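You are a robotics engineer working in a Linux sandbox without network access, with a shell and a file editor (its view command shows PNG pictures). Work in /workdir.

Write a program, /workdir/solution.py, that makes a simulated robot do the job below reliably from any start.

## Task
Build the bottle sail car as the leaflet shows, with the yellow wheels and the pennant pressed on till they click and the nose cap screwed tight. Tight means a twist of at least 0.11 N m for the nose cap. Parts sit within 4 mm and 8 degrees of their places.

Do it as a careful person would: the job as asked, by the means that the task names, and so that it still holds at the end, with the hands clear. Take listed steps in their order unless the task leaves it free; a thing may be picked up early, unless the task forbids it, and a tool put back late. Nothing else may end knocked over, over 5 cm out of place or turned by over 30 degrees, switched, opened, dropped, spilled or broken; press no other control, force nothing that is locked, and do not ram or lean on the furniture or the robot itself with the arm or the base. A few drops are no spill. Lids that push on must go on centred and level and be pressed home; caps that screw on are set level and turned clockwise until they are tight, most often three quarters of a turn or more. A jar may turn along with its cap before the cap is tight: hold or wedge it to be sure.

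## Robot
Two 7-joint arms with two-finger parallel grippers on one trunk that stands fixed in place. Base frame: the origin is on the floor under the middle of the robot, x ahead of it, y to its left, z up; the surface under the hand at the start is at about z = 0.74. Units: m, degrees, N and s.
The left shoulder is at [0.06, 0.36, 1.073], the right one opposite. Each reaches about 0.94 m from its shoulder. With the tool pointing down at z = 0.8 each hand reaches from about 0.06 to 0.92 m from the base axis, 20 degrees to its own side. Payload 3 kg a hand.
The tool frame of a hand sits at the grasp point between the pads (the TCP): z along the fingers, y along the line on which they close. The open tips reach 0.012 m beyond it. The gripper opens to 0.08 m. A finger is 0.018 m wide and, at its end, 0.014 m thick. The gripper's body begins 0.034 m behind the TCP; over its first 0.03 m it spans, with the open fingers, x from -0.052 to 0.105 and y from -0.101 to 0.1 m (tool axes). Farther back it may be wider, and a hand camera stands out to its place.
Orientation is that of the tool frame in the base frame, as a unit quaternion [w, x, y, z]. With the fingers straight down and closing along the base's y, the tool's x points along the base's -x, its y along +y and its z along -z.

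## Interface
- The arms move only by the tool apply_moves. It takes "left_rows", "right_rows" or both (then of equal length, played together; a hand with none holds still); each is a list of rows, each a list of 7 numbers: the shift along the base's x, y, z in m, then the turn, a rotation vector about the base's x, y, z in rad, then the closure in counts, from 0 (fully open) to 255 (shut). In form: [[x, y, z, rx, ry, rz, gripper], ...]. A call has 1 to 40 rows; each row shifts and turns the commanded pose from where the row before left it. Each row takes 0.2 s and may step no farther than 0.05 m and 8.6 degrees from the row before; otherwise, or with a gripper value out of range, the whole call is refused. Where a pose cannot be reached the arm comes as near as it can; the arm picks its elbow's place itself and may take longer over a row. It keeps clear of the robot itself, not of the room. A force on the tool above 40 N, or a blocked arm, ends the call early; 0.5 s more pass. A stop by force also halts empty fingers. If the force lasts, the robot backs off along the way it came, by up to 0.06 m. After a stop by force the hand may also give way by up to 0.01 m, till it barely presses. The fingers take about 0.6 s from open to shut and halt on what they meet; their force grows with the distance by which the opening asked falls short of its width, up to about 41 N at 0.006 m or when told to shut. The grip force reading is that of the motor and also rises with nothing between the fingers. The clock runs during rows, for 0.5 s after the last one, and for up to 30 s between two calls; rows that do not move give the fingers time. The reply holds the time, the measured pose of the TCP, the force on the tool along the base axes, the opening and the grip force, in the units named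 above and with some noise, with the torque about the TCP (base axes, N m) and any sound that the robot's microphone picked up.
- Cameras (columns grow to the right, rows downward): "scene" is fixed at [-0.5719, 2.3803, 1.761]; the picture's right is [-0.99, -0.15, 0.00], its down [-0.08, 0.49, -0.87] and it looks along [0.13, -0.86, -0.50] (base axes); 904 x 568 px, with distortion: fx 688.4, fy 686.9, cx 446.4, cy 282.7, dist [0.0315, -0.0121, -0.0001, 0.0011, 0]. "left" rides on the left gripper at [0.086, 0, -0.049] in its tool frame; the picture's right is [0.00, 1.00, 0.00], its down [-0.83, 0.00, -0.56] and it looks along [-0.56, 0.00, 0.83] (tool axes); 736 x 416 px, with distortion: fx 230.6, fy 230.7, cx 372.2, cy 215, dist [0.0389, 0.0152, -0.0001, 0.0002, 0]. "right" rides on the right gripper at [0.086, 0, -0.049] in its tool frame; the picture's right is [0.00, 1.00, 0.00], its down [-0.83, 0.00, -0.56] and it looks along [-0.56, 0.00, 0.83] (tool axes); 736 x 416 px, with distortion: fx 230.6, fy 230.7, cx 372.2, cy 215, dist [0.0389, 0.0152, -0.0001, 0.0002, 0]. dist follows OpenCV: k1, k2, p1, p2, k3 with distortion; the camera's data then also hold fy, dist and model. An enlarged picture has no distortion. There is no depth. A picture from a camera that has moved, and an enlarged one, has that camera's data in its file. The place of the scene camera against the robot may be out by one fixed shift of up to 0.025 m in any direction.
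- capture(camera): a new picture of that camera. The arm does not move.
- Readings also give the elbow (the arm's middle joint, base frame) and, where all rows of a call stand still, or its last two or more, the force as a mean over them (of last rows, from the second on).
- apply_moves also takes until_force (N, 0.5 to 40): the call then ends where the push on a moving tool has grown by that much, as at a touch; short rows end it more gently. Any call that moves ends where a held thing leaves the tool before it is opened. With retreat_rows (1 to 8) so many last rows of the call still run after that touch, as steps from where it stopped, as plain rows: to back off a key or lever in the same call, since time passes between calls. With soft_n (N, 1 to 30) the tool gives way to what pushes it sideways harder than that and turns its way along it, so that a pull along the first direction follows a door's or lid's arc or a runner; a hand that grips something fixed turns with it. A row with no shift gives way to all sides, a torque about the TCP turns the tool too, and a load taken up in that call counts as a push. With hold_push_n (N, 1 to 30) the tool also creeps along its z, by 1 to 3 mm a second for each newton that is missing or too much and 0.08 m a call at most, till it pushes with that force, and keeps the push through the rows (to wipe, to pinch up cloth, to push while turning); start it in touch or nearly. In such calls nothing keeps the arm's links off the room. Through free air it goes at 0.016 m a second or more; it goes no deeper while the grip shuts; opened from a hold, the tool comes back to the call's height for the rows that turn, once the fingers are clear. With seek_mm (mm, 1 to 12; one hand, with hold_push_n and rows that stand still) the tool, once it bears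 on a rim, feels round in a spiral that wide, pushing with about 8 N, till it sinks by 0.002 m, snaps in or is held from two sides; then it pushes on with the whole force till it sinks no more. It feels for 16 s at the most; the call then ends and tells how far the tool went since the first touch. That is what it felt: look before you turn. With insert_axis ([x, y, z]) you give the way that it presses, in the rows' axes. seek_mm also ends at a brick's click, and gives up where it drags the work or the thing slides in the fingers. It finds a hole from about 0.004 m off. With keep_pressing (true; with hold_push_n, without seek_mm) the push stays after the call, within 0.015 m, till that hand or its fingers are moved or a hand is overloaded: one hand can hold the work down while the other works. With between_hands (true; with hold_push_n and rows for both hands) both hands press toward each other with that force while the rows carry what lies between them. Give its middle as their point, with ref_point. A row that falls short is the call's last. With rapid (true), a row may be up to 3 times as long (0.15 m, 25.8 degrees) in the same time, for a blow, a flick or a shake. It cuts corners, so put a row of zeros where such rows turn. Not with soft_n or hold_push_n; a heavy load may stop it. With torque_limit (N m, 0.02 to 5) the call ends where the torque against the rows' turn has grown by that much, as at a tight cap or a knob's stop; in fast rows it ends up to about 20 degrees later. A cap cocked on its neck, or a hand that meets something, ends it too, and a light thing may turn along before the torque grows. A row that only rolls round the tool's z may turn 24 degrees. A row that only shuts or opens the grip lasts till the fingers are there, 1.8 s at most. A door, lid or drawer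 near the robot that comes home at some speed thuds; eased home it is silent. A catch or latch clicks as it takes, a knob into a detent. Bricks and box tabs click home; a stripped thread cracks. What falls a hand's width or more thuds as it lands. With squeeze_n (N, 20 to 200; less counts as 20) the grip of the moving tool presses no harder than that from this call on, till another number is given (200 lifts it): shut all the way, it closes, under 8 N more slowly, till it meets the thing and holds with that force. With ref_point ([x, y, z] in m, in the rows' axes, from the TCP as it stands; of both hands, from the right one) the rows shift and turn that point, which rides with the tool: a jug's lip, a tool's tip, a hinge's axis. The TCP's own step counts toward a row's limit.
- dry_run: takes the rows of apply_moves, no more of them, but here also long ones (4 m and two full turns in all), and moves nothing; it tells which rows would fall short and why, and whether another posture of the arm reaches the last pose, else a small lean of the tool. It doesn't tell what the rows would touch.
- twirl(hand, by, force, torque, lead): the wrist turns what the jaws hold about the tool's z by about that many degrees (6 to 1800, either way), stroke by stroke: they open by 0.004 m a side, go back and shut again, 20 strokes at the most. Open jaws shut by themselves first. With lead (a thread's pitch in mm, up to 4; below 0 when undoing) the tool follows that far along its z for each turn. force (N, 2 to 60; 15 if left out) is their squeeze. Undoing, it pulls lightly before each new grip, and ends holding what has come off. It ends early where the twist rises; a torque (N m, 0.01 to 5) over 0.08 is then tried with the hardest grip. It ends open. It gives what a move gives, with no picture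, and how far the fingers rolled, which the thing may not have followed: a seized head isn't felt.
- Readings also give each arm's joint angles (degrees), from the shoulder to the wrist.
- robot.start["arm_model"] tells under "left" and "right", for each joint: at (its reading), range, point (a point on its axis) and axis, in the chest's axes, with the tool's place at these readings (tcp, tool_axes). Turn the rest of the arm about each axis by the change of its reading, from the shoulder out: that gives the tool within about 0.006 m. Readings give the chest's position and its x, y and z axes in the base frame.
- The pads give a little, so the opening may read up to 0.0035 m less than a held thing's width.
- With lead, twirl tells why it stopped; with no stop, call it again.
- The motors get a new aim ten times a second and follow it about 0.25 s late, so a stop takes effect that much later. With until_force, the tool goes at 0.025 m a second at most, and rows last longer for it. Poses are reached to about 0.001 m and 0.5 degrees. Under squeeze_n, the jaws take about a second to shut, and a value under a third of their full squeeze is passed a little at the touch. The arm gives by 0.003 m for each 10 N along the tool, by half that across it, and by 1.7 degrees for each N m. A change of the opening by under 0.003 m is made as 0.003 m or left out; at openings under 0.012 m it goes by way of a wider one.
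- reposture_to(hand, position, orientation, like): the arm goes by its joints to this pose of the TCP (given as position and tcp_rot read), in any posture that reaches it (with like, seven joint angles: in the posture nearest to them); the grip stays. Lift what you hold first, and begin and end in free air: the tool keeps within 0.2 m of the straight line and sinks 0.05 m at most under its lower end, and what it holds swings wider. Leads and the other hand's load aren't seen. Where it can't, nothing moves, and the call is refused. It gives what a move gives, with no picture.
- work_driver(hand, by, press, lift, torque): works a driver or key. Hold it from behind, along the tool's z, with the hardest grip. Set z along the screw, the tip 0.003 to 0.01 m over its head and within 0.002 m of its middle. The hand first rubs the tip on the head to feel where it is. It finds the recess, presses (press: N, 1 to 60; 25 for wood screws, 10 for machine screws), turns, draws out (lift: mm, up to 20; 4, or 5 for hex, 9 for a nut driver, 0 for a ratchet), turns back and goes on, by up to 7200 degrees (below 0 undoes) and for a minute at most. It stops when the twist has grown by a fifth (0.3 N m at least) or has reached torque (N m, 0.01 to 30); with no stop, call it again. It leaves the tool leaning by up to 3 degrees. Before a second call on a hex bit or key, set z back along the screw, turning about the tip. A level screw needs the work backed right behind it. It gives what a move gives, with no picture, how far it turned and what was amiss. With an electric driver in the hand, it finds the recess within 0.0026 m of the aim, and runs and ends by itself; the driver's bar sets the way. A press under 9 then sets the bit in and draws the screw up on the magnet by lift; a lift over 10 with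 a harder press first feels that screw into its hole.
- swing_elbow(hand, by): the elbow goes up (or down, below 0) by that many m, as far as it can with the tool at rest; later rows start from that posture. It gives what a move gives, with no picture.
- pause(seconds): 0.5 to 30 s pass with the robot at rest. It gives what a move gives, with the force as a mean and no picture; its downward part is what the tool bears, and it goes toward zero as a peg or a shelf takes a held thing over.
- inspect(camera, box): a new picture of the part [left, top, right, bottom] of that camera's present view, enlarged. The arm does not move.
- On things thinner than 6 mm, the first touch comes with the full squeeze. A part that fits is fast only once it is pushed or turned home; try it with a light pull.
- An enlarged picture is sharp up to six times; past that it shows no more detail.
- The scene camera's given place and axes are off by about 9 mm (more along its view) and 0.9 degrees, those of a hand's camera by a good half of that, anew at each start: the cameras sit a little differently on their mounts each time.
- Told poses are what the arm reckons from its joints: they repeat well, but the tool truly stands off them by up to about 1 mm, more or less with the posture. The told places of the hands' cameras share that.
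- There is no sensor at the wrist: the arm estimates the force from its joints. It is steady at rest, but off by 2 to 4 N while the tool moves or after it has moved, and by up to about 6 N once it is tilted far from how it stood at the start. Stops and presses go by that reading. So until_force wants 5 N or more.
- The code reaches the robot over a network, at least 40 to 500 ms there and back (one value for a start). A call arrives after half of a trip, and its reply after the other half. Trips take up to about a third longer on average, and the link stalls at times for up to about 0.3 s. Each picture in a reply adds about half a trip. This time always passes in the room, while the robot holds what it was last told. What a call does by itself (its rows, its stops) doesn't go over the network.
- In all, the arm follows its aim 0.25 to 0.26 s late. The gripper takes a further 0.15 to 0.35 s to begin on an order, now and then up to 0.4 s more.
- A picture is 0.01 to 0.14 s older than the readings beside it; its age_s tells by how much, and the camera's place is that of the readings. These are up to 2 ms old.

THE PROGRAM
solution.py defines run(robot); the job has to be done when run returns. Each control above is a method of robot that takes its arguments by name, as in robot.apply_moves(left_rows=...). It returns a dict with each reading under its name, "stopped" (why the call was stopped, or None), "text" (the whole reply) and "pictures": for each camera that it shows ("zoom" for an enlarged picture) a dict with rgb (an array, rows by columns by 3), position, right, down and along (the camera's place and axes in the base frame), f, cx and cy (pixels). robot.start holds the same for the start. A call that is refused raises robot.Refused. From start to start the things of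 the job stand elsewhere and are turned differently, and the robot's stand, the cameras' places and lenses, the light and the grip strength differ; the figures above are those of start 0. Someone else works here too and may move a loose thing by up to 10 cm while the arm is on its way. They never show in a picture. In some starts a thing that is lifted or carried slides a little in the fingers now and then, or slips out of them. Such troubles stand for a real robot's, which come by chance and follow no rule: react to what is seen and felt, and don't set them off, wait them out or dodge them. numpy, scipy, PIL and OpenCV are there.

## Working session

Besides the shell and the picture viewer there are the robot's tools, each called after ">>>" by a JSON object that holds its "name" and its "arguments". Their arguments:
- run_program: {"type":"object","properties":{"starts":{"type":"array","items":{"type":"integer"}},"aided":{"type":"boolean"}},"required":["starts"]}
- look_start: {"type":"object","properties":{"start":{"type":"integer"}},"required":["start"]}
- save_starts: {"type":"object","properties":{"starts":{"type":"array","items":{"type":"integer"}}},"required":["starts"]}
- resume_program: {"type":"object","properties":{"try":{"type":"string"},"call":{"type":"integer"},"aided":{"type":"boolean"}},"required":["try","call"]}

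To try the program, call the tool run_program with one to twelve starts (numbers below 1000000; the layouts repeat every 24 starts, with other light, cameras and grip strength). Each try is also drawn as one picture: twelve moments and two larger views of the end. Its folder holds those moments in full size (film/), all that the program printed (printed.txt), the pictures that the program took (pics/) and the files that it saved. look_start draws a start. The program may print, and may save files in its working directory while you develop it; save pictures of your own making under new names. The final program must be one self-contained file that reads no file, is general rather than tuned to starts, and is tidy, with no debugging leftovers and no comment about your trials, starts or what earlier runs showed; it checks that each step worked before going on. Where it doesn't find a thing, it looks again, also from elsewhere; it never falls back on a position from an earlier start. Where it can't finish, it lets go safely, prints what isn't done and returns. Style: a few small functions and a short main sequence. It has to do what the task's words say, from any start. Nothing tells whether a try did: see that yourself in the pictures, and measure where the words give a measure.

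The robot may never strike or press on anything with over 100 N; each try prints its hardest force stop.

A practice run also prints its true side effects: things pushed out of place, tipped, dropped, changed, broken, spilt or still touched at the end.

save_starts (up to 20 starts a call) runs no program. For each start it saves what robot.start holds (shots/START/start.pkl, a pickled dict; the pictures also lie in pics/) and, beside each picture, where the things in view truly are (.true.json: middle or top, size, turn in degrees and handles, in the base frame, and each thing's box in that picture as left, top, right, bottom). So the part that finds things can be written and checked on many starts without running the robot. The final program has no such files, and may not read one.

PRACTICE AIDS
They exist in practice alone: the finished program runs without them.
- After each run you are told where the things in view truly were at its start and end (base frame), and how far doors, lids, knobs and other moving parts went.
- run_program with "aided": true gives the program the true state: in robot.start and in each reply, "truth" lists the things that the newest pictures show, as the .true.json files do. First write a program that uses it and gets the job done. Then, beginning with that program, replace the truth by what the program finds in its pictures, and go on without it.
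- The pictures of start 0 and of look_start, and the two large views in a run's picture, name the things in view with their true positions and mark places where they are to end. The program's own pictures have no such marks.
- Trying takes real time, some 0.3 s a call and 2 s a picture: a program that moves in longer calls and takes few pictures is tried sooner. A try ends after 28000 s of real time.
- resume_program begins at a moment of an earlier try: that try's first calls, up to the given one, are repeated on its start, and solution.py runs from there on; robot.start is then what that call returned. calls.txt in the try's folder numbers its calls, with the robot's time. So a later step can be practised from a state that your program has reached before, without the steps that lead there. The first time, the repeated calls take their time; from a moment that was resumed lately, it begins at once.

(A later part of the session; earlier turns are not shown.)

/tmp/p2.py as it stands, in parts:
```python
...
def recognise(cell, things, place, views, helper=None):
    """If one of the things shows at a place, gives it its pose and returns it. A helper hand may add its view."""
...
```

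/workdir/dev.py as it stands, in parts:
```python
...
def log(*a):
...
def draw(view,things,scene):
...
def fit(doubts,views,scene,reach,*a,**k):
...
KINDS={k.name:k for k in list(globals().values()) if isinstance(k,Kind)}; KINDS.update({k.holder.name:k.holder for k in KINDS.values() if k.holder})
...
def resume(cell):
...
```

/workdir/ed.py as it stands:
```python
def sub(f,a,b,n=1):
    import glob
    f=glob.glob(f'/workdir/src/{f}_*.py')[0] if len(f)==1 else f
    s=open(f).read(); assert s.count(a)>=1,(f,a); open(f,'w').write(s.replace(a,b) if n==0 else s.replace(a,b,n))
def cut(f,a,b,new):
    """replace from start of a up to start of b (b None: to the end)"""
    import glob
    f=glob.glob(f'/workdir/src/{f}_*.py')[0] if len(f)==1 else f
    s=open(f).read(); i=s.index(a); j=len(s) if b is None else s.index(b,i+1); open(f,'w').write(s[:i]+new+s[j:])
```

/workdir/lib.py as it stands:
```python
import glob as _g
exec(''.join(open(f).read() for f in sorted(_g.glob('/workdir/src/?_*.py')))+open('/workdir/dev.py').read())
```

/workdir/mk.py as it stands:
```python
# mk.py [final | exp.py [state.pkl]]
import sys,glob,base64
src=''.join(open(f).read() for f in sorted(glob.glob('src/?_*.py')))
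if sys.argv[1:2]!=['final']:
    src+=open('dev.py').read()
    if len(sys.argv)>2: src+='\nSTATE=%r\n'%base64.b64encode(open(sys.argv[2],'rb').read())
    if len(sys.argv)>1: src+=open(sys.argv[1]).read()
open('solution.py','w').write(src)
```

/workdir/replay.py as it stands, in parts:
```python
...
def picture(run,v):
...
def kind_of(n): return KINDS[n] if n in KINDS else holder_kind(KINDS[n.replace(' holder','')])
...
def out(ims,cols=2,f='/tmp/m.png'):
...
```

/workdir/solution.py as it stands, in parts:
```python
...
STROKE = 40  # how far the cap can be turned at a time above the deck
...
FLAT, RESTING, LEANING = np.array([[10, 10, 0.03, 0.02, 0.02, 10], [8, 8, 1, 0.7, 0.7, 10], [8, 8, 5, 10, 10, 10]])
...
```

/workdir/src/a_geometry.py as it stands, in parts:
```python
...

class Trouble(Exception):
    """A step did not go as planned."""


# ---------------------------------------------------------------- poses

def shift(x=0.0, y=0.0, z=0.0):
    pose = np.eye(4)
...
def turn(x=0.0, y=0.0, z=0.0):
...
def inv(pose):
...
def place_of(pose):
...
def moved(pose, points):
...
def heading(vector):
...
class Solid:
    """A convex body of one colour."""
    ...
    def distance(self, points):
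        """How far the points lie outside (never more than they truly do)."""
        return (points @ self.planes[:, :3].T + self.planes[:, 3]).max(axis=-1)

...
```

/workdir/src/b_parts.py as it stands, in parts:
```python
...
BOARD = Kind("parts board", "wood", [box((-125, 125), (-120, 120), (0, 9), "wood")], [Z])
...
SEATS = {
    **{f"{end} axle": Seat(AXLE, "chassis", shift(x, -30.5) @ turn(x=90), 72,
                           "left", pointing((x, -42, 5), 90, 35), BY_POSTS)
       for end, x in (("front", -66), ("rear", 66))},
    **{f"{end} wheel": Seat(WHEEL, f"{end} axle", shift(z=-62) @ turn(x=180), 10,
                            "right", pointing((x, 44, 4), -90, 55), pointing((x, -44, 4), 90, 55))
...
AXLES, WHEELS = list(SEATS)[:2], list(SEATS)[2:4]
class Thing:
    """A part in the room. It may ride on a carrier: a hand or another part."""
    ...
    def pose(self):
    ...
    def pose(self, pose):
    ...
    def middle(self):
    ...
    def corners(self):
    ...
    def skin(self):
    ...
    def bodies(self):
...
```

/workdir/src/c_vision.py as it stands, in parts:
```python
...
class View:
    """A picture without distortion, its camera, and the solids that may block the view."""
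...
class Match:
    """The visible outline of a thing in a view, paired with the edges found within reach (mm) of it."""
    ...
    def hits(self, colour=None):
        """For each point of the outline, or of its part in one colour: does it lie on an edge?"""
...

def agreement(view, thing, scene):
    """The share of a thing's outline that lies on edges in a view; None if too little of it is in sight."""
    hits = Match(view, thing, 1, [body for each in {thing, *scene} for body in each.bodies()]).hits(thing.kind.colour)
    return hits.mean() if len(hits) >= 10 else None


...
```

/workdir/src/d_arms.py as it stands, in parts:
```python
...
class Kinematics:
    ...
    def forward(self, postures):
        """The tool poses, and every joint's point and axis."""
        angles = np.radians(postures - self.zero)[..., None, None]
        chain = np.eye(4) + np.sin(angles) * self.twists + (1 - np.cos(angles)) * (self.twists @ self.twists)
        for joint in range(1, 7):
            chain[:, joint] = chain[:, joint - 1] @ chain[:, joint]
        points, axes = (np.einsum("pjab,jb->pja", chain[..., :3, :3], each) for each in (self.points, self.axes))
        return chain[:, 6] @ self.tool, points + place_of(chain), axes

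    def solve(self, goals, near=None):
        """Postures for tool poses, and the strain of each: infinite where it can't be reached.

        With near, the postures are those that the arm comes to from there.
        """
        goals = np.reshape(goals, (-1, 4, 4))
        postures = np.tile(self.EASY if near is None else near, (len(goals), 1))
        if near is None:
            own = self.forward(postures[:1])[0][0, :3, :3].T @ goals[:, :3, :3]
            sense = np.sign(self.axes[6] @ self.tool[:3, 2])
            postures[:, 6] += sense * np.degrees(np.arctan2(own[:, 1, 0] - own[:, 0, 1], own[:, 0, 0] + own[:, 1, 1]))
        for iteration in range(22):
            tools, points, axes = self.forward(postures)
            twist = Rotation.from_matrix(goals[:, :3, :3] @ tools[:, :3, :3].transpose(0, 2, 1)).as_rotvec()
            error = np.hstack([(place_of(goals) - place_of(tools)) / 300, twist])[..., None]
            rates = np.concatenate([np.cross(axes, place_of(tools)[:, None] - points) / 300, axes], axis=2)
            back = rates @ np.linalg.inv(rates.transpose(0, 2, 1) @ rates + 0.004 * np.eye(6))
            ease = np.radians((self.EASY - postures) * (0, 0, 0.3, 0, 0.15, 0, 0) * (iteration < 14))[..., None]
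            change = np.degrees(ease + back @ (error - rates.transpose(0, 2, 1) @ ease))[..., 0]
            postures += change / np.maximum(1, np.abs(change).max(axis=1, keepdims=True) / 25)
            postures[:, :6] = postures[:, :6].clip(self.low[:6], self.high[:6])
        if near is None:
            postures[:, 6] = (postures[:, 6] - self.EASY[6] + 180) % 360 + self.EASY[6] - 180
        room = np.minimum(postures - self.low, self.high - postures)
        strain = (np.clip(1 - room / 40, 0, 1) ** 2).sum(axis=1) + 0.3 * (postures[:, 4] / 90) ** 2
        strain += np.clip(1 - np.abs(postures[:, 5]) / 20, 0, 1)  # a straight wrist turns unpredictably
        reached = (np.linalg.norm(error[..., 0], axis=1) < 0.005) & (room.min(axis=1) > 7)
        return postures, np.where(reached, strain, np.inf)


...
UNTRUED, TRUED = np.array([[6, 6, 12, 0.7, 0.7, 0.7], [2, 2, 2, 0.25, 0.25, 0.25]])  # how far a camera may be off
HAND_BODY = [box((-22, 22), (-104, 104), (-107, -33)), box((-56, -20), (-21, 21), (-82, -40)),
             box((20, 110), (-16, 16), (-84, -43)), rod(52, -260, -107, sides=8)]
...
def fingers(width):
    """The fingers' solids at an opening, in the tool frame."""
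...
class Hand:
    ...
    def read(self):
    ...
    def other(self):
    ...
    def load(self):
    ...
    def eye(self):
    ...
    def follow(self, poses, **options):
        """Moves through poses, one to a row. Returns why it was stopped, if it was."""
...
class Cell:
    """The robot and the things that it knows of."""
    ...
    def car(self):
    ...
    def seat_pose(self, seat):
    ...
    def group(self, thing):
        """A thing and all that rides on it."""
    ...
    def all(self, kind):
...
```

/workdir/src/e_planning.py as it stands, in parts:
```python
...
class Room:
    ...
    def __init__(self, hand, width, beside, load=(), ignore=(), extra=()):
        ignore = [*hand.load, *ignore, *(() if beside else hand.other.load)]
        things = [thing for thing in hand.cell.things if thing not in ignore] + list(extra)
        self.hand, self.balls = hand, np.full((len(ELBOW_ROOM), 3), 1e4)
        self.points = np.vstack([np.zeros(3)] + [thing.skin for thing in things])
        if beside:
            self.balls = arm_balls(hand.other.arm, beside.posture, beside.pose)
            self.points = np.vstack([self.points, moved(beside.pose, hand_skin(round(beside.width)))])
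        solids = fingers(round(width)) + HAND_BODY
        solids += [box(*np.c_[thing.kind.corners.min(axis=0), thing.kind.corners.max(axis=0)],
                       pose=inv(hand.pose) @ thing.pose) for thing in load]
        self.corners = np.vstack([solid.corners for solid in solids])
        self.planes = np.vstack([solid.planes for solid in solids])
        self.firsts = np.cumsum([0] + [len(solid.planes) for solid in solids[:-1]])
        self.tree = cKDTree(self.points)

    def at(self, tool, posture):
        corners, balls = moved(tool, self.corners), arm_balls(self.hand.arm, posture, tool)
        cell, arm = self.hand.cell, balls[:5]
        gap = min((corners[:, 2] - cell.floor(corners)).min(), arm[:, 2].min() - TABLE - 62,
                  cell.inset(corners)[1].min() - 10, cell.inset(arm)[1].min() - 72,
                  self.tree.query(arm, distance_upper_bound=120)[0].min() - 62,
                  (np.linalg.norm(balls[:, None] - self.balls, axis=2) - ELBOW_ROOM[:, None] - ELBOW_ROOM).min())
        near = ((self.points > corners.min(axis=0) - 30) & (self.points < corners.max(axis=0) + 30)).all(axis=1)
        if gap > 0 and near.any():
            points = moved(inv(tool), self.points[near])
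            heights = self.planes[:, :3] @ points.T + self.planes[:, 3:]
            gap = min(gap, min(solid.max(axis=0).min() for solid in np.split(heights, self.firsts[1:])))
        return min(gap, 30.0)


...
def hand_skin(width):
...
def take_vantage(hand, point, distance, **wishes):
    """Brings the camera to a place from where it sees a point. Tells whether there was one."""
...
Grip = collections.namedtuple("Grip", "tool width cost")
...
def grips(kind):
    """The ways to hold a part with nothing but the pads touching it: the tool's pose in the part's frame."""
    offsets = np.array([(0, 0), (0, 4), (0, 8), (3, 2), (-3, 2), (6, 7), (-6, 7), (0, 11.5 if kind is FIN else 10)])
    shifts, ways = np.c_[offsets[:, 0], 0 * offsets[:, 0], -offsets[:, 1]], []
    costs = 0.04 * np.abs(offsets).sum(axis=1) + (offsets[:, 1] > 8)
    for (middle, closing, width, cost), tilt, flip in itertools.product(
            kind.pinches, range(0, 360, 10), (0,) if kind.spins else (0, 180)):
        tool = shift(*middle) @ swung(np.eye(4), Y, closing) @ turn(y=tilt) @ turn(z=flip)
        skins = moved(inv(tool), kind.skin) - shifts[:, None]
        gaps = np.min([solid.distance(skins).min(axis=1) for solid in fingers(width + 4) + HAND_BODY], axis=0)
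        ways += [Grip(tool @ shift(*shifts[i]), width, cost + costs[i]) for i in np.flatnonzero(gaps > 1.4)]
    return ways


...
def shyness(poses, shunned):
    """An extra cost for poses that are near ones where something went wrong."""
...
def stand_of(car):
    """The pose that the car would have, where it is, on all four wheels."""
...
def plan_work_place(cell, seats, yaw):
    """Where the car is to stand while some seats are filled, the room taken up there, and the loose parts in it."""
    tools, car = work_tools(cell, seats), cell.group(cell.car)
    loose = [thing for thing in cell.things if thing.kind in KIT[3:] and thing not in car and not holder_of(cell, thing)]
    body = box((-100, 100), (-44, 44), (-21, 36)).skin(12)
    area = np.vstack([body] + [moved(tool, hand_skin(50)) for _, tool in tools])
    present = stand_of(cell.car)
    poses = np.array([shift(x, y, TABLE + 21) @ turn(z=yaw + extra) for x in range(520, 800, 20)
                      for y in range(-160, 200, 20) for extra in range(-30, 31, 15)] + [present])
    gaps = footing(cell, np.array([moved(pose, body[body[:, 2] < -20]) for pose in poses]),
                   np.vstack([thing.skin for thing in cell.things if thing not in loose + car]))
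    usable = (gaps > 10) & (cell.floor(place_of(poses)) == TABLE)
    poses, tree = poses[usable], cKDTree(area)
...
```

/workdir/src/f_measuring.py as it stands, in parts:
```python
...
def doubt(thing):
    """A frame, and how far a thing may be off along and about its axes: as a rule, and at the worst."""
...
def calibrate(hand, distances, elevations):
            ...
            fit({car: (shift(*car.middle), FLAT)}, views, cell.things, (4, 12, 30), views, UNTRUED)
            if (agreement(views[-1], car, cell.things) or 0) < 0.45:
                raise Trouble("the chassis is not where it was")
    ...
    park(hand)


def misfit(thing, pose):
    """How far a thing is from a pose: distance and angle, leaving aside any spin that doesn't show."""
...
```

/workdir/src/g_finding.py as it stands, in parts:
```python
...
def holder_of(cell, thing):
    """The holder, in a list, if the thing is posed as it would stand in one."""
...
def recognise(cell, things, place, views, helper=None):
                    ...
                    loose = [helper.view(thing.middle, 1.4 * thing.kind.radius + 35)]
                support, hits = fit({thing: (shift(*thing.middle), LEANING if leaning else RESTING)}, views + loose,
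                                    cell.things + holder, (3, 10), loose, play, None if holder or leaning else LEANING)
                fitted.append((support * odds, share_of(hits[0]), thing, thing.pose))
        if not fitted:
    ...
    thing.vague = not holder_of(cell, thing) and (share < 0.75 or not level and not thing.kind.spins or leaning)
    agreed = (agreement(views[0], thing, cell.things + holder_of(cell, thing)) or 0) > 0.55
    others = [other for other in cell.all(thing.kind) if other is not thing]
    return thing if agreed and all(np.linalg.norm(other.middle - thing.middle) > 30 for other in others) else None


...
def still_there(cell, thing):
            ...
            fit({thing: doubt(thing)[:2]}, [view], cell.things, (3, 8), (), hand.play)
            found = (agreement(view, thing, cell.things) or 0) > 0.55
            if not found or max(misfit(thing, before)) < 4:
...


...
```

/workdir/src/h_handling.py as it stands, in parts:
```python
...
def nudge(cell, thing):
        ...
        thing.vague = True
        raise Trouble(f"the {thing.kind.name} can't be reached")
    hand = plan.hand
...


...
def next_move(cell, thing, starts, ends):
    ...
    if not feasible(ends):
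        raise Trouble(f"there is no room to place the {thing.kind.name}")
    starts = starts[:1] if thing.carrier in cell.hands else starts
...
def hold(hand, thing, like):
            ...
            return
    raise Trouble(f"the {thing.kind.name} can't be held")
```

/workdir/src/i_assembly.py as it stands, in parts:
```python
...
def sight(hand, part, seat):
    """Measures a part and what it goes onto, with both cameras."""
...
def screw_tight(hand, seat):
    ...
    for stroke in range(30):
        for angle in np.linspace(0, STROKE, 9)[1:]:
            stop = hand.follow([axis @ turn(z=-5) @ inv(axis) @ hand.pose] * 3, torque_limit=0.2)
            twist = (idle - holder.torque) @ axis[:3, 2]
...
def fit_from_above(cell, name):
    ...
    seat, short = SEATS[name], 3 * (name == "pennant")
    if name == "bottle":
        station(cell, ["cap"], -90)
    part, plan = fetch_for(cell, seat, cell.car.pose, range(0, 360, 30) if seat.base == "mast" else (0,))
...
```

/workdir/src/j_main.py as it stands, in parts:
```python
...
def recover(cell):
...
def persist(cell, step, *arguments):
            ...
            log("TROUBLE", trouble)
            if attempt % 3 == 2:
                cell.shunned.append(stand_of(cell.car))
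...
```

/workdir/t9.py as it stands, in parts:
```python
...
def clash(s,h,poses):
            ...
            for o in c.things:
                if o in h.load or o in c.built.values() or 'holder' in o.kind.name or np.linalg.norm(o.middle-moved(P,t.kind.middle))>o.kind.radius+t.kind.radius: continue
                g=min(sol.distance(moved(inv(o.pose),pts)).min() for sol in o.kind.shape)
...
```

```bash
cd /workdir && export OMP_NUM_THREADS=1; sed -i "s/or 'holder' in o.kind.name or/or 'holder' in o.kind.name or o.kind is BOARD or/" t9.py; (timeout 550 python t9.py 7 > /tmp/f1.txt 2>&1 &  timeout 550 python -m cProfile -o /tmp/prof t9.py 8 > /tmp/f2.txt 2>&1; wait); uniq /tmp/f1.txt | head -30 | cut -c1-200; python - <<'E'
import pstats
p=pstats.Stats('/tmp/prof'); p.sort_stats('cumtime')
import io,sys
s=io.StringIO(); p.stream=s; p.print_stats(60)
for l in s.getvalue().splitlines()[6:]:
    if l.strip() and not any(k in l for k in ('(g)','exec','module','persist','(run)','(fill)')): print(l[:62]+l[62:][-45:])
E
```

```text
== layout 7
    - nudge  cap
    - nudge TROUBLE the cap can't be reached
the cap can't be reached; backing off
    - nudge  cap
    - nudge TROUBLE the cap can't be reached
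the cap can't be reached; backing off
    - nudge  cap
    - nudge TROUBLE the cap can't be reached
the cap can't be reached; backing off
The sail car is built.
   built 10 sim 824 s, calls 341, cpu 197 s
   ncalls  tottime  percall  cumtime  percall filename:lineno(function)
       14    0.000    0.000  100.335    7.167 <string>:1643(fetch)
       16    0.001    0.000   86.720    5.420 <string>:1619(prepare)
       11    0.000    0.000   74.314    6.756 <string>:1712(fetch_for)
     3372   19.796    0.006   72.501    0.022 <string>:566(solve)
        2    0.000    0.000   62.616   31.308 <string>:1824(fit_wheel)
      310    0.081    0.000   55.179    0.178 <string>:1018(plan_grip)
       19    0.000    0.000   52.135    2.744 <string>:1605(next_move)
        1    0.000    0.000   47.409   47.409 <string>:1801(fit_axles)
       71    0.003    0.000   46.860    0.660 <string>:855(travel)
        3    0.007    0.002   42.830   14.277 <string>:1091(plan_regrip)
      304    0.005    0.000   40.173    0.132 <string>:659(follow)
      309    0.014    0.000   39.585    0.128 <string>:2020(_c)
      309    0.005    0.000   39.567    0.128 <string>:708(call)
      380    0.002    0.000   39.472    0.104 <string>:2034(_a)
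      380    0.002    0.000   39.471    0.104 <string>:702(ask)
      309    0.018    0.000   39.468    0.128 t9.py:65(am)
    14828   14.811    0.001   36.450    0.002 <string>:801(at)
        5    0.000    0.000   33.902    6.780 <string>:1881(fit_from_above)
      309    0.129    0.000   32.401    0.105 <string>:9(apply_moves)
     3084    0.104    0.000   29.075    0.009 <string>:980(least)
       19    0.001    0.000   28.206    1.485 <string>:1593(starts_for)
     1432    0.074    0.000   25.988    0.018 <string>:989(best)
  1001953   25.785    0.000   25.785    0.000 {method 'reduce' of 'numpy.ufunc' objects}
    90199   11.940    0.000   23.890    0.000 <string>:557(forward)
      406    1.084    0.003   22.142    0.055 <string>:959(__init__)
       71    0.033    0.000   21.790    0.307 <string>:832(route)
        5    0.000    0.000   21.632    4.326 <string>:1657(make_room)
     4423    0.019    0.000   20.924    0.005 {built-in method builtins.all}
       20    0.000    0.000   20.206    1.010 t9.py:29(grasp)
       20    0.003    0.000   20.179    1.009 <string>:1497(grasp)
      406    0.002    0.000   19.558    0.048 <string>:923(grips_on)
        9    0.547    0.061   19.556    2.173 <string>:908(grips)
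       17    0.000    0.000   19.303    1.135 t9.py:38(take)
       17    0.001    0.000   19.303    1.135 <string>:1520(take)
    16200    4.908    0.000   16.705    0.001 <string>:116(distance)
       11    0.001    0.000   16.142    1.467 <string>:1730(line_up)
     6218    0.211    0.000   15.578    0.003 <string>:998(<genexpr>)
   200825    0.309    0.000   14.441    0.000 {method 'max' of 'numpy.ndarray' objects}
        5    0.859    0.172   13.237    2.647 <string>:1173(plan_work_place)
       38    0.001    0.000   12.964    0.341 <string>:863(park)
   270597    1.086    0.000   11.228    0.000 <string>:563(<genexpr>)
        2    0.000    0.000   10.544    5.272 <string>:1652(move)
   180398    9.588    0.000    9.588    0.000 {built-in method numpy._core._multiarray_umath.c_einsum}
        4    0.000    0.000    9.565    2.391 <string>:1667(station)
12515/12291    0.020    0.000    8.896    0.001 {built-in method builtins.any}
       22    0.000    0.000    8.864    0.403 <string>:1039(feasible)
       44    0.000    0.000    8.864    0.201 <string>:1040(<genexpr>)
      102    0.001    0.000    8.234    0.081 <string>:668(go)
        1    0.000    0.000    7.682    7.682 <string>:1861(fit_cap)
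```

```bash
cd /workdir && cat > /tmp/p4.py <<'E'
exec(open('/workdir/ed.py').read())
sub('e','''        skins = moved(inv(tool), kind.skin) - shifts[:, None]
        gaps = np.min([solid.distance(skins).min(axis=1) for solid in fingers(width + 4) + HAND_BODY], axis=0)
        ways += [Grip(tool @ shift(*shifts[i]), width, cost + costs[i]) for i in np.flatnonzero(gaps > 1.4)]
''','''        clear, skin = np.ones(len(shifts), bool), moved(inv(tool), kind.skin)
        for solid in fingers(width + 4) + HAND_BODY:
            near = skin[solid.distance(skin) < 14]
            clear[clear] = (solid.distance(near - shifts[clear, None]) > 1.4).all(axis=1)
        ways += [Grip(tool @ shift(*shifts[i]), width, cost + costs[i]) for i in np.flatnonzero(clear)]
''')
sub('a','''        return (points @ self.planes[:, :3].T + self.planes[:, 3]).max(axis=-1)''','''        heights = self.planes[:, :3] @ np.reshape(points, (-1, 3)).T + self.planes[:, 3:]
        return heights.max(axis=0).reshape(np.shape(points)[:-1])''')
sub('e','''        near = ((self.points > corners.min(axis=0) - 30) & (self.points < corners.max(axis=0) + 30)).all(axis=1)
        if gap > 0 and near.any():
            points = moved(inv(tool), self.points[near])
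            heights = self.planes[:, :3] @ points.T + self.planes[:, 3:]
            gap = min(gap, min(solid.max(axis=0).min() for solid in np.split(heights, self.firsts[1:])))
        return min(gap, 30.0)''','''        if gap > 0:
            points = inv(tool)[:3] @ self.points
            points = points[:, ((points > self.low) & (points < self.high)).all(axis=0)]
            heights = np.split(self.planes[:, :3] @ points + self.planes[:, 3:], self.firsts[1:])
            gap = min(gap, *(solid.max(axis=0).min(initial=30) for solid in heights))
        return gap''')
sub('e','''        self.points = np.vstack([np.zeros(3)] + [thing.skin for thing in things])
''','''        points = np.vstack([np.zeros(3)] + [thing.skin for thing in things])
''')
sub('e','''            self.points = np.vstack([self.points, moved(beside.pose, hand_skin(round(beside.width)))])''','''            points = np.vstack([points, moved(beside.pose, hand_skin(round(beside.width)))])''')
sub('e','''        self.tree = cKDTree(self.points)
''','''        self.low, self.high = self.corners.min(axis=0)[:, None] - 30, self.corners.max(axis=0)[:, None] + 30
        self.tree, self.points = cKDTree(points, balanced_tree=False), np.r_[points.T, np.ones((1, len(points)))]
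''')
sub('d','''        points, axes = (np.einsum("pjab,jb->pja", chain[..., :3, :3], each) for each in (self.points, self.axes))
        return chain[:, 6] @ self.tool, points + place_of(chain), axes''','''        joints = chain[..., :3, :3] @ np.stack([self.points, self.axes], axis=-1)
        return chain[:, 6] @ self.tool, joints[..., 0] + place_of(chain), joints[..., 1]''')
sub('d','for iteration in range(22):','for iteration in range(18):')
sub('d','(iteration < 14)','(iteration < 12)')
sub('a','''class Trouble(Exception):
    """A step did not go as planned."""
''','''class Trouble(Exception):
    """A step did not go as planned."""


class NoRoom(Trouble):
    """A step can't be done with the car where it is."""
''')
sub('h','''        raise Trouble(f"the {thing.kind.name} can't be reached")''','''        raise NoRoom(f"the {thing.kind.name} can't be reached")''')
sub('h','''raise Trouble(f"there is no room to place''','''raise NoRoom(f"there is no room to place''')
sub('h','''raise Trouble(f"the {thing.kind.name} can't be held")''','''raise NoRoom(f"the {thing.kind.name} can't be held")''')
sub('j','if attempt % 3 == 2:','if isinstance(trouble, NoRoom) or attempt % 4 == 3:')
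sub('i','    if name == "bottle":\n','    if name == "bottle" or shyness(stand_of(cell.car), cell.shunned):\n')
sub('e','''    area = np.vstack([body] + [''','''    area = np.vstack([body + (0, side, 0) for side in (-35, 35)] + [''')
sub('e','''[moved(tool, hand_skin(50)) for _, tool in tools])''','''moved(tool, hand_skin(50)) for _, tool in tools])''') if 0 else None
E
python /tmp/p4.py; grep -n "area = " src/e_planning.py; cat replay.py
```

```text
423:    area = np.vstack([body + (0, side, 0) for side in (-35, 35)] + [moved(tool, hand_skin(50)) for _, tool in tools])
# replay.py: from replay import *; things,doubts,views,args=load_fit(run,n)
exec(open('/workdir/lib.py').read()); exec(open('/workdir/tw.py').read())
import json,glob,meas
@functools.lru_cache(None)
def index(run): return [(f,json.load(open(f))) for f in sorted(glob.glob(f'/workdir/runs/{run}/pics/*zoom.json'))]
def picture(run,v):
    c=[f for f,d in index(run) if abs(d['f']-v['f'])<.2 and abs(d['cx']-v['centre'][0])<.2 and np.abs(1000*np.array(d['position'])-place_of(v['told'])).max()<.11]
    return meas.load(c[-1].replace('.json','.png'))
def kind_of(n): return KINDS[n] if n in KINDS else holder_kind(KINDS[n.replace(' holder','')])
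def load_fit(run,n):
    d=pickle.load(open(f'/workdir/runs/{run}/fit{n:03d}.pkl','rb'))
    T=[Thing(kind_of(k),p) for k,p,c in d['things']]
    for t,(k,p,c) in zip(T,d['things']):
        if c is not None: t.ride(T[c])
    V=[]
    for v in d['views']:
        w=View(picture(run,v),inv(v['told'])@v['camera'],v['gains'],[(Solid(c),p) for c,p in v['blockers']]); V.append(w)
    loose=[w for w,v in zip(V,d['views']) if v['loose']]
    return T,{T[i]:x for i,x in d['doubts']},V,(d['reach'] if np.ndim(d['reach']) else (2,5,12),loose,np.array(d['play']) if d['play'] is not None and len(d['play'])==6 else TRUED)
def out(ims,cols=2,f='/tmp/m.png'):
    ims=list(ims)+[ims[0]*0]*(-len(ims)%cols)
    cv2.imwrite(f,np.vstack([np.hstack(ims[i:i+cols]) for i in range(0,len(ims),cols)])[...,::-1])
```

```bash
cd /workdir && cat > trec.py <<'E'
# trec.py run [n...] : replays recognise calls, prints old and new
import sys,re
from replay import *
run=sys.argv[1]; old={int(m[1]):m[2] for m in re.finditer(r'recognise#(\d+) (.*)',open(f'runs/{run}/log.txt').read())}
class H:
    def __init__(s,v,play): s.v=v; s.play=play
    def sees(s,p): return s.v is not None
    def view(s,*a): return s.v
ims=[]
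for n in (list(map(int,sys.argv[2:])) or sorted(old)):
    d=pickle.load(open(f'runs/{run}/rec{n:03d}.pkl','rb'))
    V=[View(picture(run,v),inv(v['told'])@v['camera'],v['gains'],[(Solid(c),p) for c,p in v['blockers']]) for v in d['views']]
    cell=Cell.__new__(Cell); cell.things=[Thing(kind_of(k),p) for k,p in d['things']]; cell.built={}; cell.table,cell.table_half=d['table']
    own=d.get('own',1); cell.hands=[H(V[own] if len(V)>own else None,d['play'])]
    t=time.time(); r=recognise(cell,[Thing(KINDS[k],np.eye(4)) for k in d['cand']],d['place'],V[:own],cell.hands[0])
    print(n,'old',re.sub(r'array|\s+',' ',old[n].split('->')[1])[:95],'\n    new',r and (r.kind.name,r.middle.round().tolist(),r.pose[2,:3].round(2).tolist(),round(heading(r.pose[:3,0])),'vague'*bool(r.vague)),'%.1fs'%(time.time()-t),flush=True)
    ims+=[draw(v,[r] if r else [],cell.things) for v in (V+V)[:2]]
if len(sys.argv)>2: out(ims)
E
export OMP_NUM_THREADS=1; grep -H "recognise" runs/024*/log.txt | awk '$2>330' | sed -E 's/array//g; s/ +/ /g' | cut -c10-150; timeout 300 python trec.py 025_start102 2>&1 | tail -36
```

```text
start73/log.txt: 484.9 recognise#57 red left [780. 722. 780.] -> None 0.5s
start73/log.txt: 484.9 recognise#58 red left [713. 699. 780.] -> None 1.9s
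start73/log.txt: 484.9 recognise#59 red left [698. 735. 780.] -> None 0.6s
start73/log.txt: 484.9 recognise#60 red left [721. 732. 780.] -> None 3.5s
start73/log.txt: 484.9 recognise#61 red right [ 710. -281. 780.] -> None 0.5s
start73/log.txt: 484.9 recognise#62 red right [652. -61. 780.] -> ('mast', ([646., -28., 749.]), [-1.0, -0.0, -0.06], -10) 3.3s
start80/log.txt: 533.4 recognise#59 pink right [ 711. -150. 780.] -> ('sail', ([ 732., -134., 794.]), [-0.05, -0.0, 1.0], -38) 2.8s
12 old  ('parts board',  ([668., 319., 743.]), [0.0, 0.0, 1.0], 93) 1.1s 
    new ('parts board', [668.0, 319.0, 743.0], [0.0, 0.0, 1.0], 93, '') 0.5s
13 old  ('parts board',  ([ 720., -270., 743.]), [-0.01, 0.02, 1.0], 90) 1.2s 
    new ('parts board', [720.0, -270.0, 743.0], [-0.01, 0.02, 1.0], 90, '') 0.5s
14 old  ('chassis',  ([661., 48., 761.]), [-0.0, -0.01, 1.0], -94) 5.3s 
    new ('chassis', [661.0, 48.0, 761.0], [-0.0, -0.01, 1.0], -94, '') 2.4s
15 old  ('bottle',  ([822., 69., 802.]), [0.01, -0.01, 1.0], 2) 2.3s 
    new ('bottle', [822.0, 69.0, 802.0], [0.01, -0.01, 1.0], 2, '') 1.6s
16 old  ('sail',  ([ 775., -231., 794.]), [-0.03, -0.0, 1.0], -91) 3.0s 
    new ('sail', [775.0, -231.0, 794.0], [-0.03, -0.0, 1.0], -91, '') 2.1s
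17 old  ('axle',  ([611., 391., 770.]), [-1.0, 0.0, 0.0], -110) 5.1s 
    new ('axle', [611.0, 391.0, 770.0], [-1.0, 0.0, 0.0], -110, '') 3.6s
18 old  ('axle',  ([614., 316., 769.]), [-1.0, 0.0, 0.0], -141) 5.5s 
    new ('axle', [614.0, 316.0, 769.0], [-1.0, 0.0, 0.0], -141, '') 3.7s
19 old  ('mast',  ([810., 762., 749.]), [-1.0, 0.0, -0.06], 59) 1.9s 
    new ('mast', [810.0, 762.0, 749.0], [-1.0, 0.0, -0.06], 59, 'vague') 3.4s
20 old  ('fin',  ([ 660., -327., 774.]), [0.0, -0.01, 1.0], -91) 4.6s 
    new ('fin', [660.0, -327.0, 774.0], [0.0, -0.01, 1.0], -91, '') 3.2s
21 old  ('yellow wheel',  ([734., 399., 770.]), [-1.0, -0.0, 0.01], -6) 2.6s 
    new ('yellow wheel', [734.0, 399.0, 770.0], [-1.0, -0.0, 0.01], -6, '') 1.4s
22 old  ('yellow wheel',  ([738., 324., 770.]), [-1.0, -0.0, 0.01], -5) 1.9s 
    new ('yellow wheel', [738.0, 324.0, 770.0], [-1.0, -0.0, 0.01], -5, '') 1.4s
23 old  ('cap',  ([679., 521., 747.]), [-0.0, -0.0, 1.0], 1) 3.1s 
    new ('cap', [679.0, 521.0, 747.0], [-0.0, -0.0, 1.0], 1, '') 1.7s
24 old  ('pennant',  ([ 717., -210., 753.]), [-0.2, 0.98, 0.0], -122) 3.9s 
    new ('pennant', [717.0, -210.0, 753.0], [-0.2, 0.98, 0.0], -122, '') 2.3s
35 old  None 1.5s 
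    new None 3.7s
36 old  None 2.3s 
    new None 4.4s
37 old  None 0.5s 
    new None 0.4s
38 old  None 1.6s 
    new ('mast', [815.0, 753.0, 779.0], [-0.92, -0.05, 0.39], -38, 'vague') 3.4s
39 old  ('mast',  ([ 791., -349., 836.]), [0.0, -0.01, 1.0], 4) 2.3s 
    new ('mast', [791.0, -349.0, 836.0], [0.0, -0.01, 1.0], 4, '') 2.1s
```

```bash
cd /workdir && export OMP_NUM_THREADS=1; python trec.py 025_start102 19 38 >/dev/null; cp /tmp/m.png /tmp/m1.png; python trec.py 024_start73 62 | tail -2; python - <<'E'
import cv2,numpy as np,pickle
a=cv2.imread('/tmp/m1.png'); b=cv2.imread('/tmp/m.png'); cv2.imwrite('/tmp/m.png',cv2.resize(np.vstack([a,b]),None,fx=.7,fy=.7,interpolation=cv2.INTER_AREA))
d=pickle.load(open('runs/025_start102/rec019.pkl','rb')); print(d['table'][0].round(2)[:2],d['table'][1],d['place'])
E
```

```text
62 old  ('mast',  ([646., -28., 749.]), [-1.0, -0.0, -0.06], -10) 3.3s 
    new ('mast', [633.0, -49.0, 769.0], [-0.95, -0.02, -0.3], -23, 'vague') 5.6s
[[  1.   0.   0. 490.]
 [  0.   1.   0.  45.]] 735.0 [783.24331546 754.9076151  780.        ]
```

View /tmp/m.png

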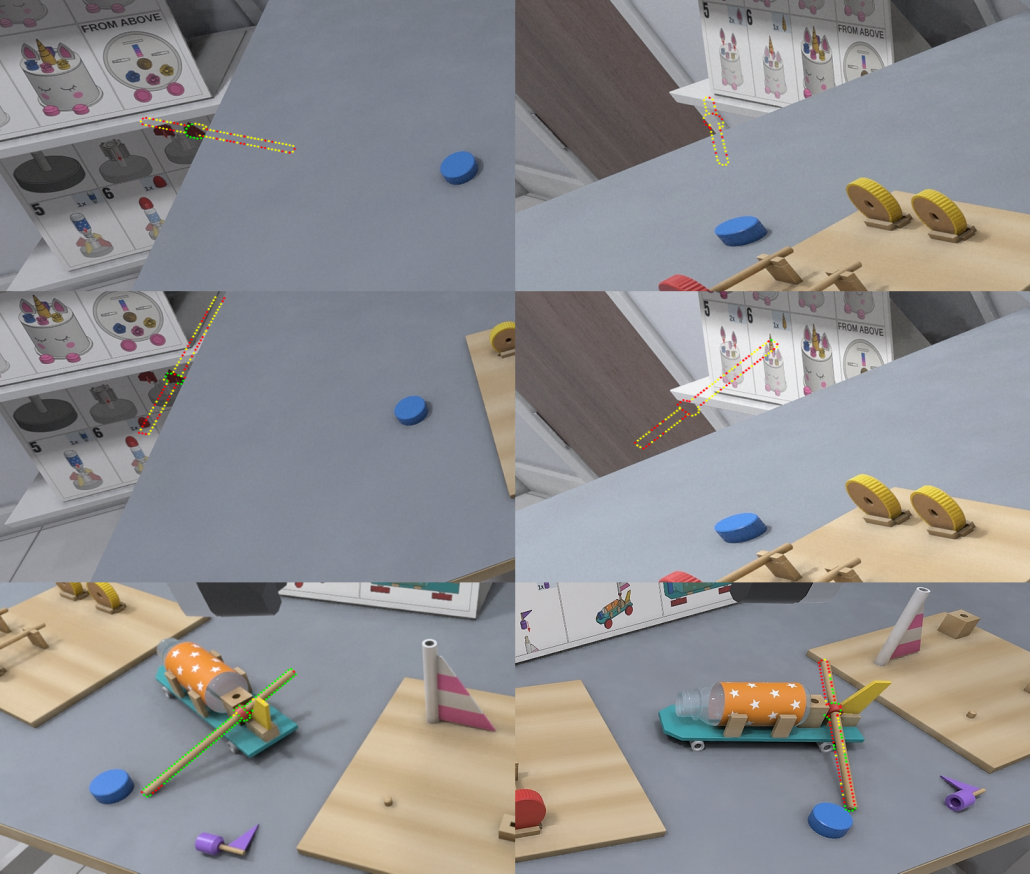

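```bash
cd /workdir && export OMP_NUM_THREADS=1; python - <<'E'
s=open('trec.py').read()
s=s.replace("    ims+=","""    if r: print('    STAT',run[-3:],n,r.kind.name,r.middle.round().tolist(),*['%.2f/%.2f'%(m.hits(r.kind.colour).mean(),m.hits().mean()) for m in (Match(v,r,1,[b for t in cell.things+[r]+holder_of(cell,r) for b in t.bodies()]) for v in V) if len(m.offsets)],'vague'*bool(r.vague))
    ims+=""")
open('trec.py','w').write(s)
E
( (for r in 024_start73 024_start78 025_start101; do timeout 180 python trec.py $r; done) > /tmp/r1.txt 2>&1 & (for r in 024_start80 025_start104 025_start102; do timeout 180 python trec.py $r; done) > /tmp/r2.txt 2>&1; wait); cat /tmp/r1.txt /tmp/r2.txt | grep STAT | awk '{$1="";print}' | grep -v -E "(0\.[89].|1\.00)/0\.[6-9]. (0\.[6-9].|1\.00)/0\.[5-9]. *$" | sort -k3,3 | cut -c1-90 | head -60; cat /tmp/r1.txt /tmp/r2.txt | grep -c STAT; grep -h -A1 "old" /tmp/r1.txt /tmp/r2.txt | grep -B1 "new None" | grep "old  (" | cut -c1-100
```

```text
 101 17 axle [706.0, 387.0, 770.0] 1.00/0.71 0.00/0.04
 101 18 axle [705.0, 312.0, 769.0] 1.00/0.70 0.04/0.01
 102 17 axle [611.0, 391.0, 770.0] 0.97/0.62 0.14/0.09
 102 18 axle [614.0, 316.0, 769.0] 1.00/0.62 0.17/0.15
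 104 17 axle [643.0, 498.0, 770.0] 1.00/0.62 0.10/0.04
 104 18 axle [630.0, 424.0, 770.0] 1.00/0.64 0.07/0.14
 t73 17 axle [687.0, 356.0, 770.0] 1.00/0.68 0.00/0.00
 t73 18 axle [677.0, 281.0, 770.0] 1.00/0.72 0.50/0.33
 t78 17 axle [612.0, 389.0, 770.0] 1.00/0.62 0.00/0.10
 t78 18 axle [616.0, 314.0, 770.0] 1.00/0.58 0.72/0.40
 t80 17 axle [642.0, 497.0, 769.0] 1.00/0.60 0.14/0.06
 t80 18 axle [630.0, 423.0, 769.0] 1.00/0.62 0.03/0.04
 101 15 bottle [591.0, 221.0, 801.0] 0.90/0.54 0.68/0.49
 102 15 bottle [822.0, 69.0, 802.0] 0.92/0.56 0.33/0.22
 104 15 bottle [615.0, 208.0, 802.0] 0.78/0.47 0.09/0.17
 t73 15 bottle [547.0, 99.0, 802.0] 0.88/0.62 0.26/0.26
 t78 15 bottle [826.0, 65.0, 802.0] 0.81/0.50 0.06/0.04
 t80 15 bottle [613.0, 207.0, 802.0] 0.84/0.49 0.15/0.16
 t80 38 bottle [666.0, 370.0, 812.0] 0.79/0.53 0.04/0.04
 101 25 cap [901.0, 512.0, 746.0] 1.00/0.78 0.15/0.09
 104 24 cap [613.0, 0.0, 746.0] 1.00/0.80 0.36/0.38
 104 85 cap [588.0, -0.0, 746.0] 1.00/0.79 0.38/0.38
 t73 27 cap [556.0, 20.0, 746.0] 1.00/0.87 0.30/0.24
 t80 24 cap [614.0, 0.0, 746.0] 1.00/0.81 0.45/0.46
 101 14 chassis [723.0, 40.0, 761.0] 0.92/0.85 0.06/0.12
 101 3 chassis [727.0, 40.0, 761.0] 0.91/0.86 0.00/0.05
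 102 14 chassis [661.0, 48.0, 761.0] 0.94/0.86 0.22/0.22
 102 3 chassis [660.0, 42.0, 763.0] 0.93/0.86 0.19/0.14
 104 14 chassis [721.0, 123.0, 763.0] 0.90/0.85 0.14/0.15
 104 3 chassis [711.0, 125.0, 763.0] 0.94/0.84 0.27/0.25
 104 65 chassis [616.0, 158.0, 770.0] 0.95/0.81 0.87/0.87 vague
 t73 14 chassis [685.0, 1.0, 762.0] 0.84/0.86 0.09/0.10
 t73 3 chassis [686.0, 2.0, 763.0] 0.81/0.85 0.03/0.05
 t78 14 chassis [662.0, 45.0, 763.0] 0.87/0.85 0.15/0.30
 t78 3 chassis [663.0, 45.0, 762.0] 0.88/0.83 0.01/0.14 vague
 t80 14 chassis [719.0, 123.0, 762.0] 0.99/0.87 0.09/0.12
 t80 3 chassis [716.0, 125.0, 764.0] 0.96/0.82 0.24/0.16
 101 22 fin [681.0, -276.0, 774.0] 0.81/0.81 0.00/0.00
 102 20 fin [660.0, -327.0, 774.0] 0.95/0.95 0.00/0.00
 t73 24 fin [624.0, -357.0, 774.0] 0.97/0.97 0.00/0.00
 t78 22 fin [662.0, -327.0, 774.0] 0.88/0.88 0.00/0.00
 t80 21 fin [613.0, -261.0, 775.0] 0.88/0.88 0.00/0.00
 101 21 mast [811.0, -300.0, 836.0] 0.93/0.94 0.01/0.01
 102 19 mast [810.0, 762.0, 749.0] 0.71/0.10 0.00/0.00 vague
 102 38 mast [815.0, 753.0, 779.0] 0.75/0.09 0.00/0.01 vague
 102 39 mast [791.0, -349.0, 836.0] 0.93/0.93 0.04/0.04
 104 20 mast [747.0, -260.0, 836.0] 1.00/0.97 0.04/0.04
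 t73 32 mast [755.0, -372.0, 836.0] 1.00/0.93
 t73 62 mast [633.0, -49.0, 769.0] 1.00/0.91 0.24/0.24 vague
 t78 21 mast [794.0, -349.0, 836.0] 0.92/0.96 0.03/0.03
 t80 20 mast [747.0, -259.0, 836.0] 1.00/0.95 0.06/0.06
 101 13 parts board [743.0, -224.0, 753.0] 0.70/0.70 0.69/0.69 vague
 102 1 parts board [667.0, 314.0, 745.0] 0.95/0.95 0.27/0.27 vague
 102 12 parts board [668.0, 319.0, 743.0] 0.95/0.95 0.25/0.25
 102 2 parts board [724.0, -279.0, 730.0] 0.92/0.92 0.16/0.16
 104 1 parts board [686.0, 415.0, 744.0] 0.93/0.93 0.02/0.02
 104 12 parts board [683.0, 415.0, 744.0] 0.94/0.94 0.16/0.16
 104 13 parts board [659.0, -194.0, 744.0] 0.93/0.93 0.10/0.10
 104 2 parts board [656.0, -193.0, 745.0] 0.94/0.94 0.57/0.57
 t73 1 parts board [675.0, -312.0, 744.0] 0.77/0.77 0.87/0.87 vague
104
```

```bash
cd /workdir && cat > /tmp/p5.py <<'E'
exec(open('/workdir/ed.py').read())
sub('c','''def agreement(view, thing, scene):
    """The share of a thing's outline that lies on edges in a view; None if too little of it is in sight."""
    hits = Match(view, thing, 1, [body for each in {thing, *scene} for body in each.bodies()]).hits(thing.kind.colour)
    return hits.mean() if len(hits) >= 10 else None
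''','''def shows(view, thing, scene, share=0.55):
    """Tells whether enough of a thing's outline, and of its part in the main colour, lies on edges in a view."""
    match = Match(view, thing, 1, [body for each in {thing, *scene} for body in each.bodies()])
    hits = match.hits(thing.kind.colour)
    return len(hits) >= 10 and hits.mean() > share and match.hits().mean() > share - 0.2
''')
sub('f','if (agreement(views[-1], car, cell.things) or 0) < 0.45:','if not shows(views[-1], car, cell.things, 0.45):')
sub('g','found = (agreement(view, thing, cell.things) or 0) > 0.55','found = shows(view, thing, cell.things)')
sub('g','''    agreed = (agreement(views[0], thing, cell.things + holder_of(cell, thing)) or 0) > 0.55
    others = [other for other in cell.all(thing.kind) if other is not thing]
    return thing if agreed and all(np.linalg.norm(other.middle - thing.middle) > 30 for other in others) else None
''','''    new = all(np.linalg.norm(other.middle - thing.middle) > 30 for other in cell.all(thing.kind))
    return thing if new and shows(views[0], thing, cell.things + holder_of(cell, thing)) else None
''')
sub('g','''                support, hits = fit({thing: (shift(*thing.middle), LEANING if leaning else RESTING)}, views + loose,
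                                    cell.things + holder, (3, 10), loose, play, None if holder or leaning else LEANING)
''','''                size = FLAT if thing.kind is BOARD else LEANING if leaning else RESTING
                support, hits = fit({thing: (shift(*thing.middle), size)}, views + loose, cell.things + holder, (3, 10),
                                    loose, play, LEANING if size is RESTING and not holder else None)
''')
sub('i','''        for angle in np.linspace(0, STROKE, 9)[1:]:
            stop = hand.follow([axis @ turn(z=-5) @ inv(axis) @ hand.pose] * 3, torque_limit=0.2)''','''        for angle in np.linspace(0, STROKE, 11)[1:]:
            stop = hand.follow([axis @ turn(z=-4) @ inv(axis) @ hand.pose] * 3, torque_limit=0.2)''')
E
python /tmp/p5.py; grep -n agreement src/*.py; cat > e16.py <<'E'

# dev: fewer attempts, and go on with the later parts after a failed one
def run(robot):
    cell = Cell(robot); resume(cell)
    def few(step,*a):
        n=0
        for attempt in range(9):
            try:
                if attempt: recover(cell)
                step(cell,*a); return True
            except Trouble as trouble:
                print(f"{trouble}; backing off"); log("TROUBLE", trouble); n+='slipped' not in str(trouble)
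                if isinstance(trouble, NoRoom): cell.shunned.append(stand_of(cell.car))
                if n>=3: break
        try: recover(cell)
        except Trouble as e: log("TROUBLE in recover", e)
    if cell.ready or few(get_bearings):
        for name in list(SEATS):
            if SEATS[name].base in cell.built and not few(fill,name):
                log("SKIP",name)
                if name in AXLES+WHEELS: break
    few(stand_clear)
    if 'mast' in cell.built:
        for h in cell.hands: take_vantage(h,cell.car.middle+50*Z,330,elevations=(30,45),targets=cell.group(cell.car),avoid=[h.other.eye])
        pts=np.vstack([t.corners for t in cell.group(cell.car)]); vs=[h.view(pts) for h in cell.hands]
        fit({t:doubt(t)[:2] for t in cell.group(cell.car)},vs,cell.things,(2,5),vs[1:],TRUED)
        for n,t in cell.built.items():
            if n in SEATS: log('FINAL',n,misfit(t,cell.seat_pose(SEATS[n])))
        few(stand_clear)
    print("Not done:",[name for name in SEATS if name not in cell.built])
E
export OMP_NUM_THREADS=1; python trec.py 025_start101 13 12 | tail -4;  python trec.py 025_start102 19 38 39| grep new; python mk.py e16.py; cp -r src /tmp/src_bak5
cat > fakeall.sh <<'E'
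#!/bin/bash
# fakeall.sh tag layouts... (env DROP, SEED) : runs on a snapshot in the background
tag=$1; shift; rm -rf /tmp/w_$tag; mkdir -p /tmp/w_$tag/out; cd /workdir; cp -r src dev.py lib.py fake.py tw.py t9.py truths.py /tmp/w_$tag/; ln -s /workdir/shots /tmp/w_$tag/shots; cd /tmp/w_$tag; sed -i "s#/workdir/#/tmp/w_$tag/#g" lib.py fake.py
export OMP_NUM_THREADS=1
printf '%s\n' "$@" | nohup xargs -P 2 -I{} sh -c 'timeout 900 python t9.py {} > out/{}.txt 2>&1' > /dev/null 2>&1 &
E
chmod +x fakeall.sh; ./fakeall.sh a $(seq 0 23)
```

```text
    new None 0.5s
12 old  ('parts board',  ([762., 311., 744.]), [0.01, 0.02, 1.0], 90) 1.0s 
    new ('parts board', [757.0, 312.0, 744.0], [0.0, 0.0, 1.0], 89, '') 0.5s
    STAT 101 12 parts board [757.0, 312.0, 744.0] 0.89/0.89 0.69/0.69 
    new None 5.1s
    new None 4.1s
    new ('mast', [791.0, -349.0, 836.0], [0.0, -0.01, 1.0], 4, '') 3.2s
```

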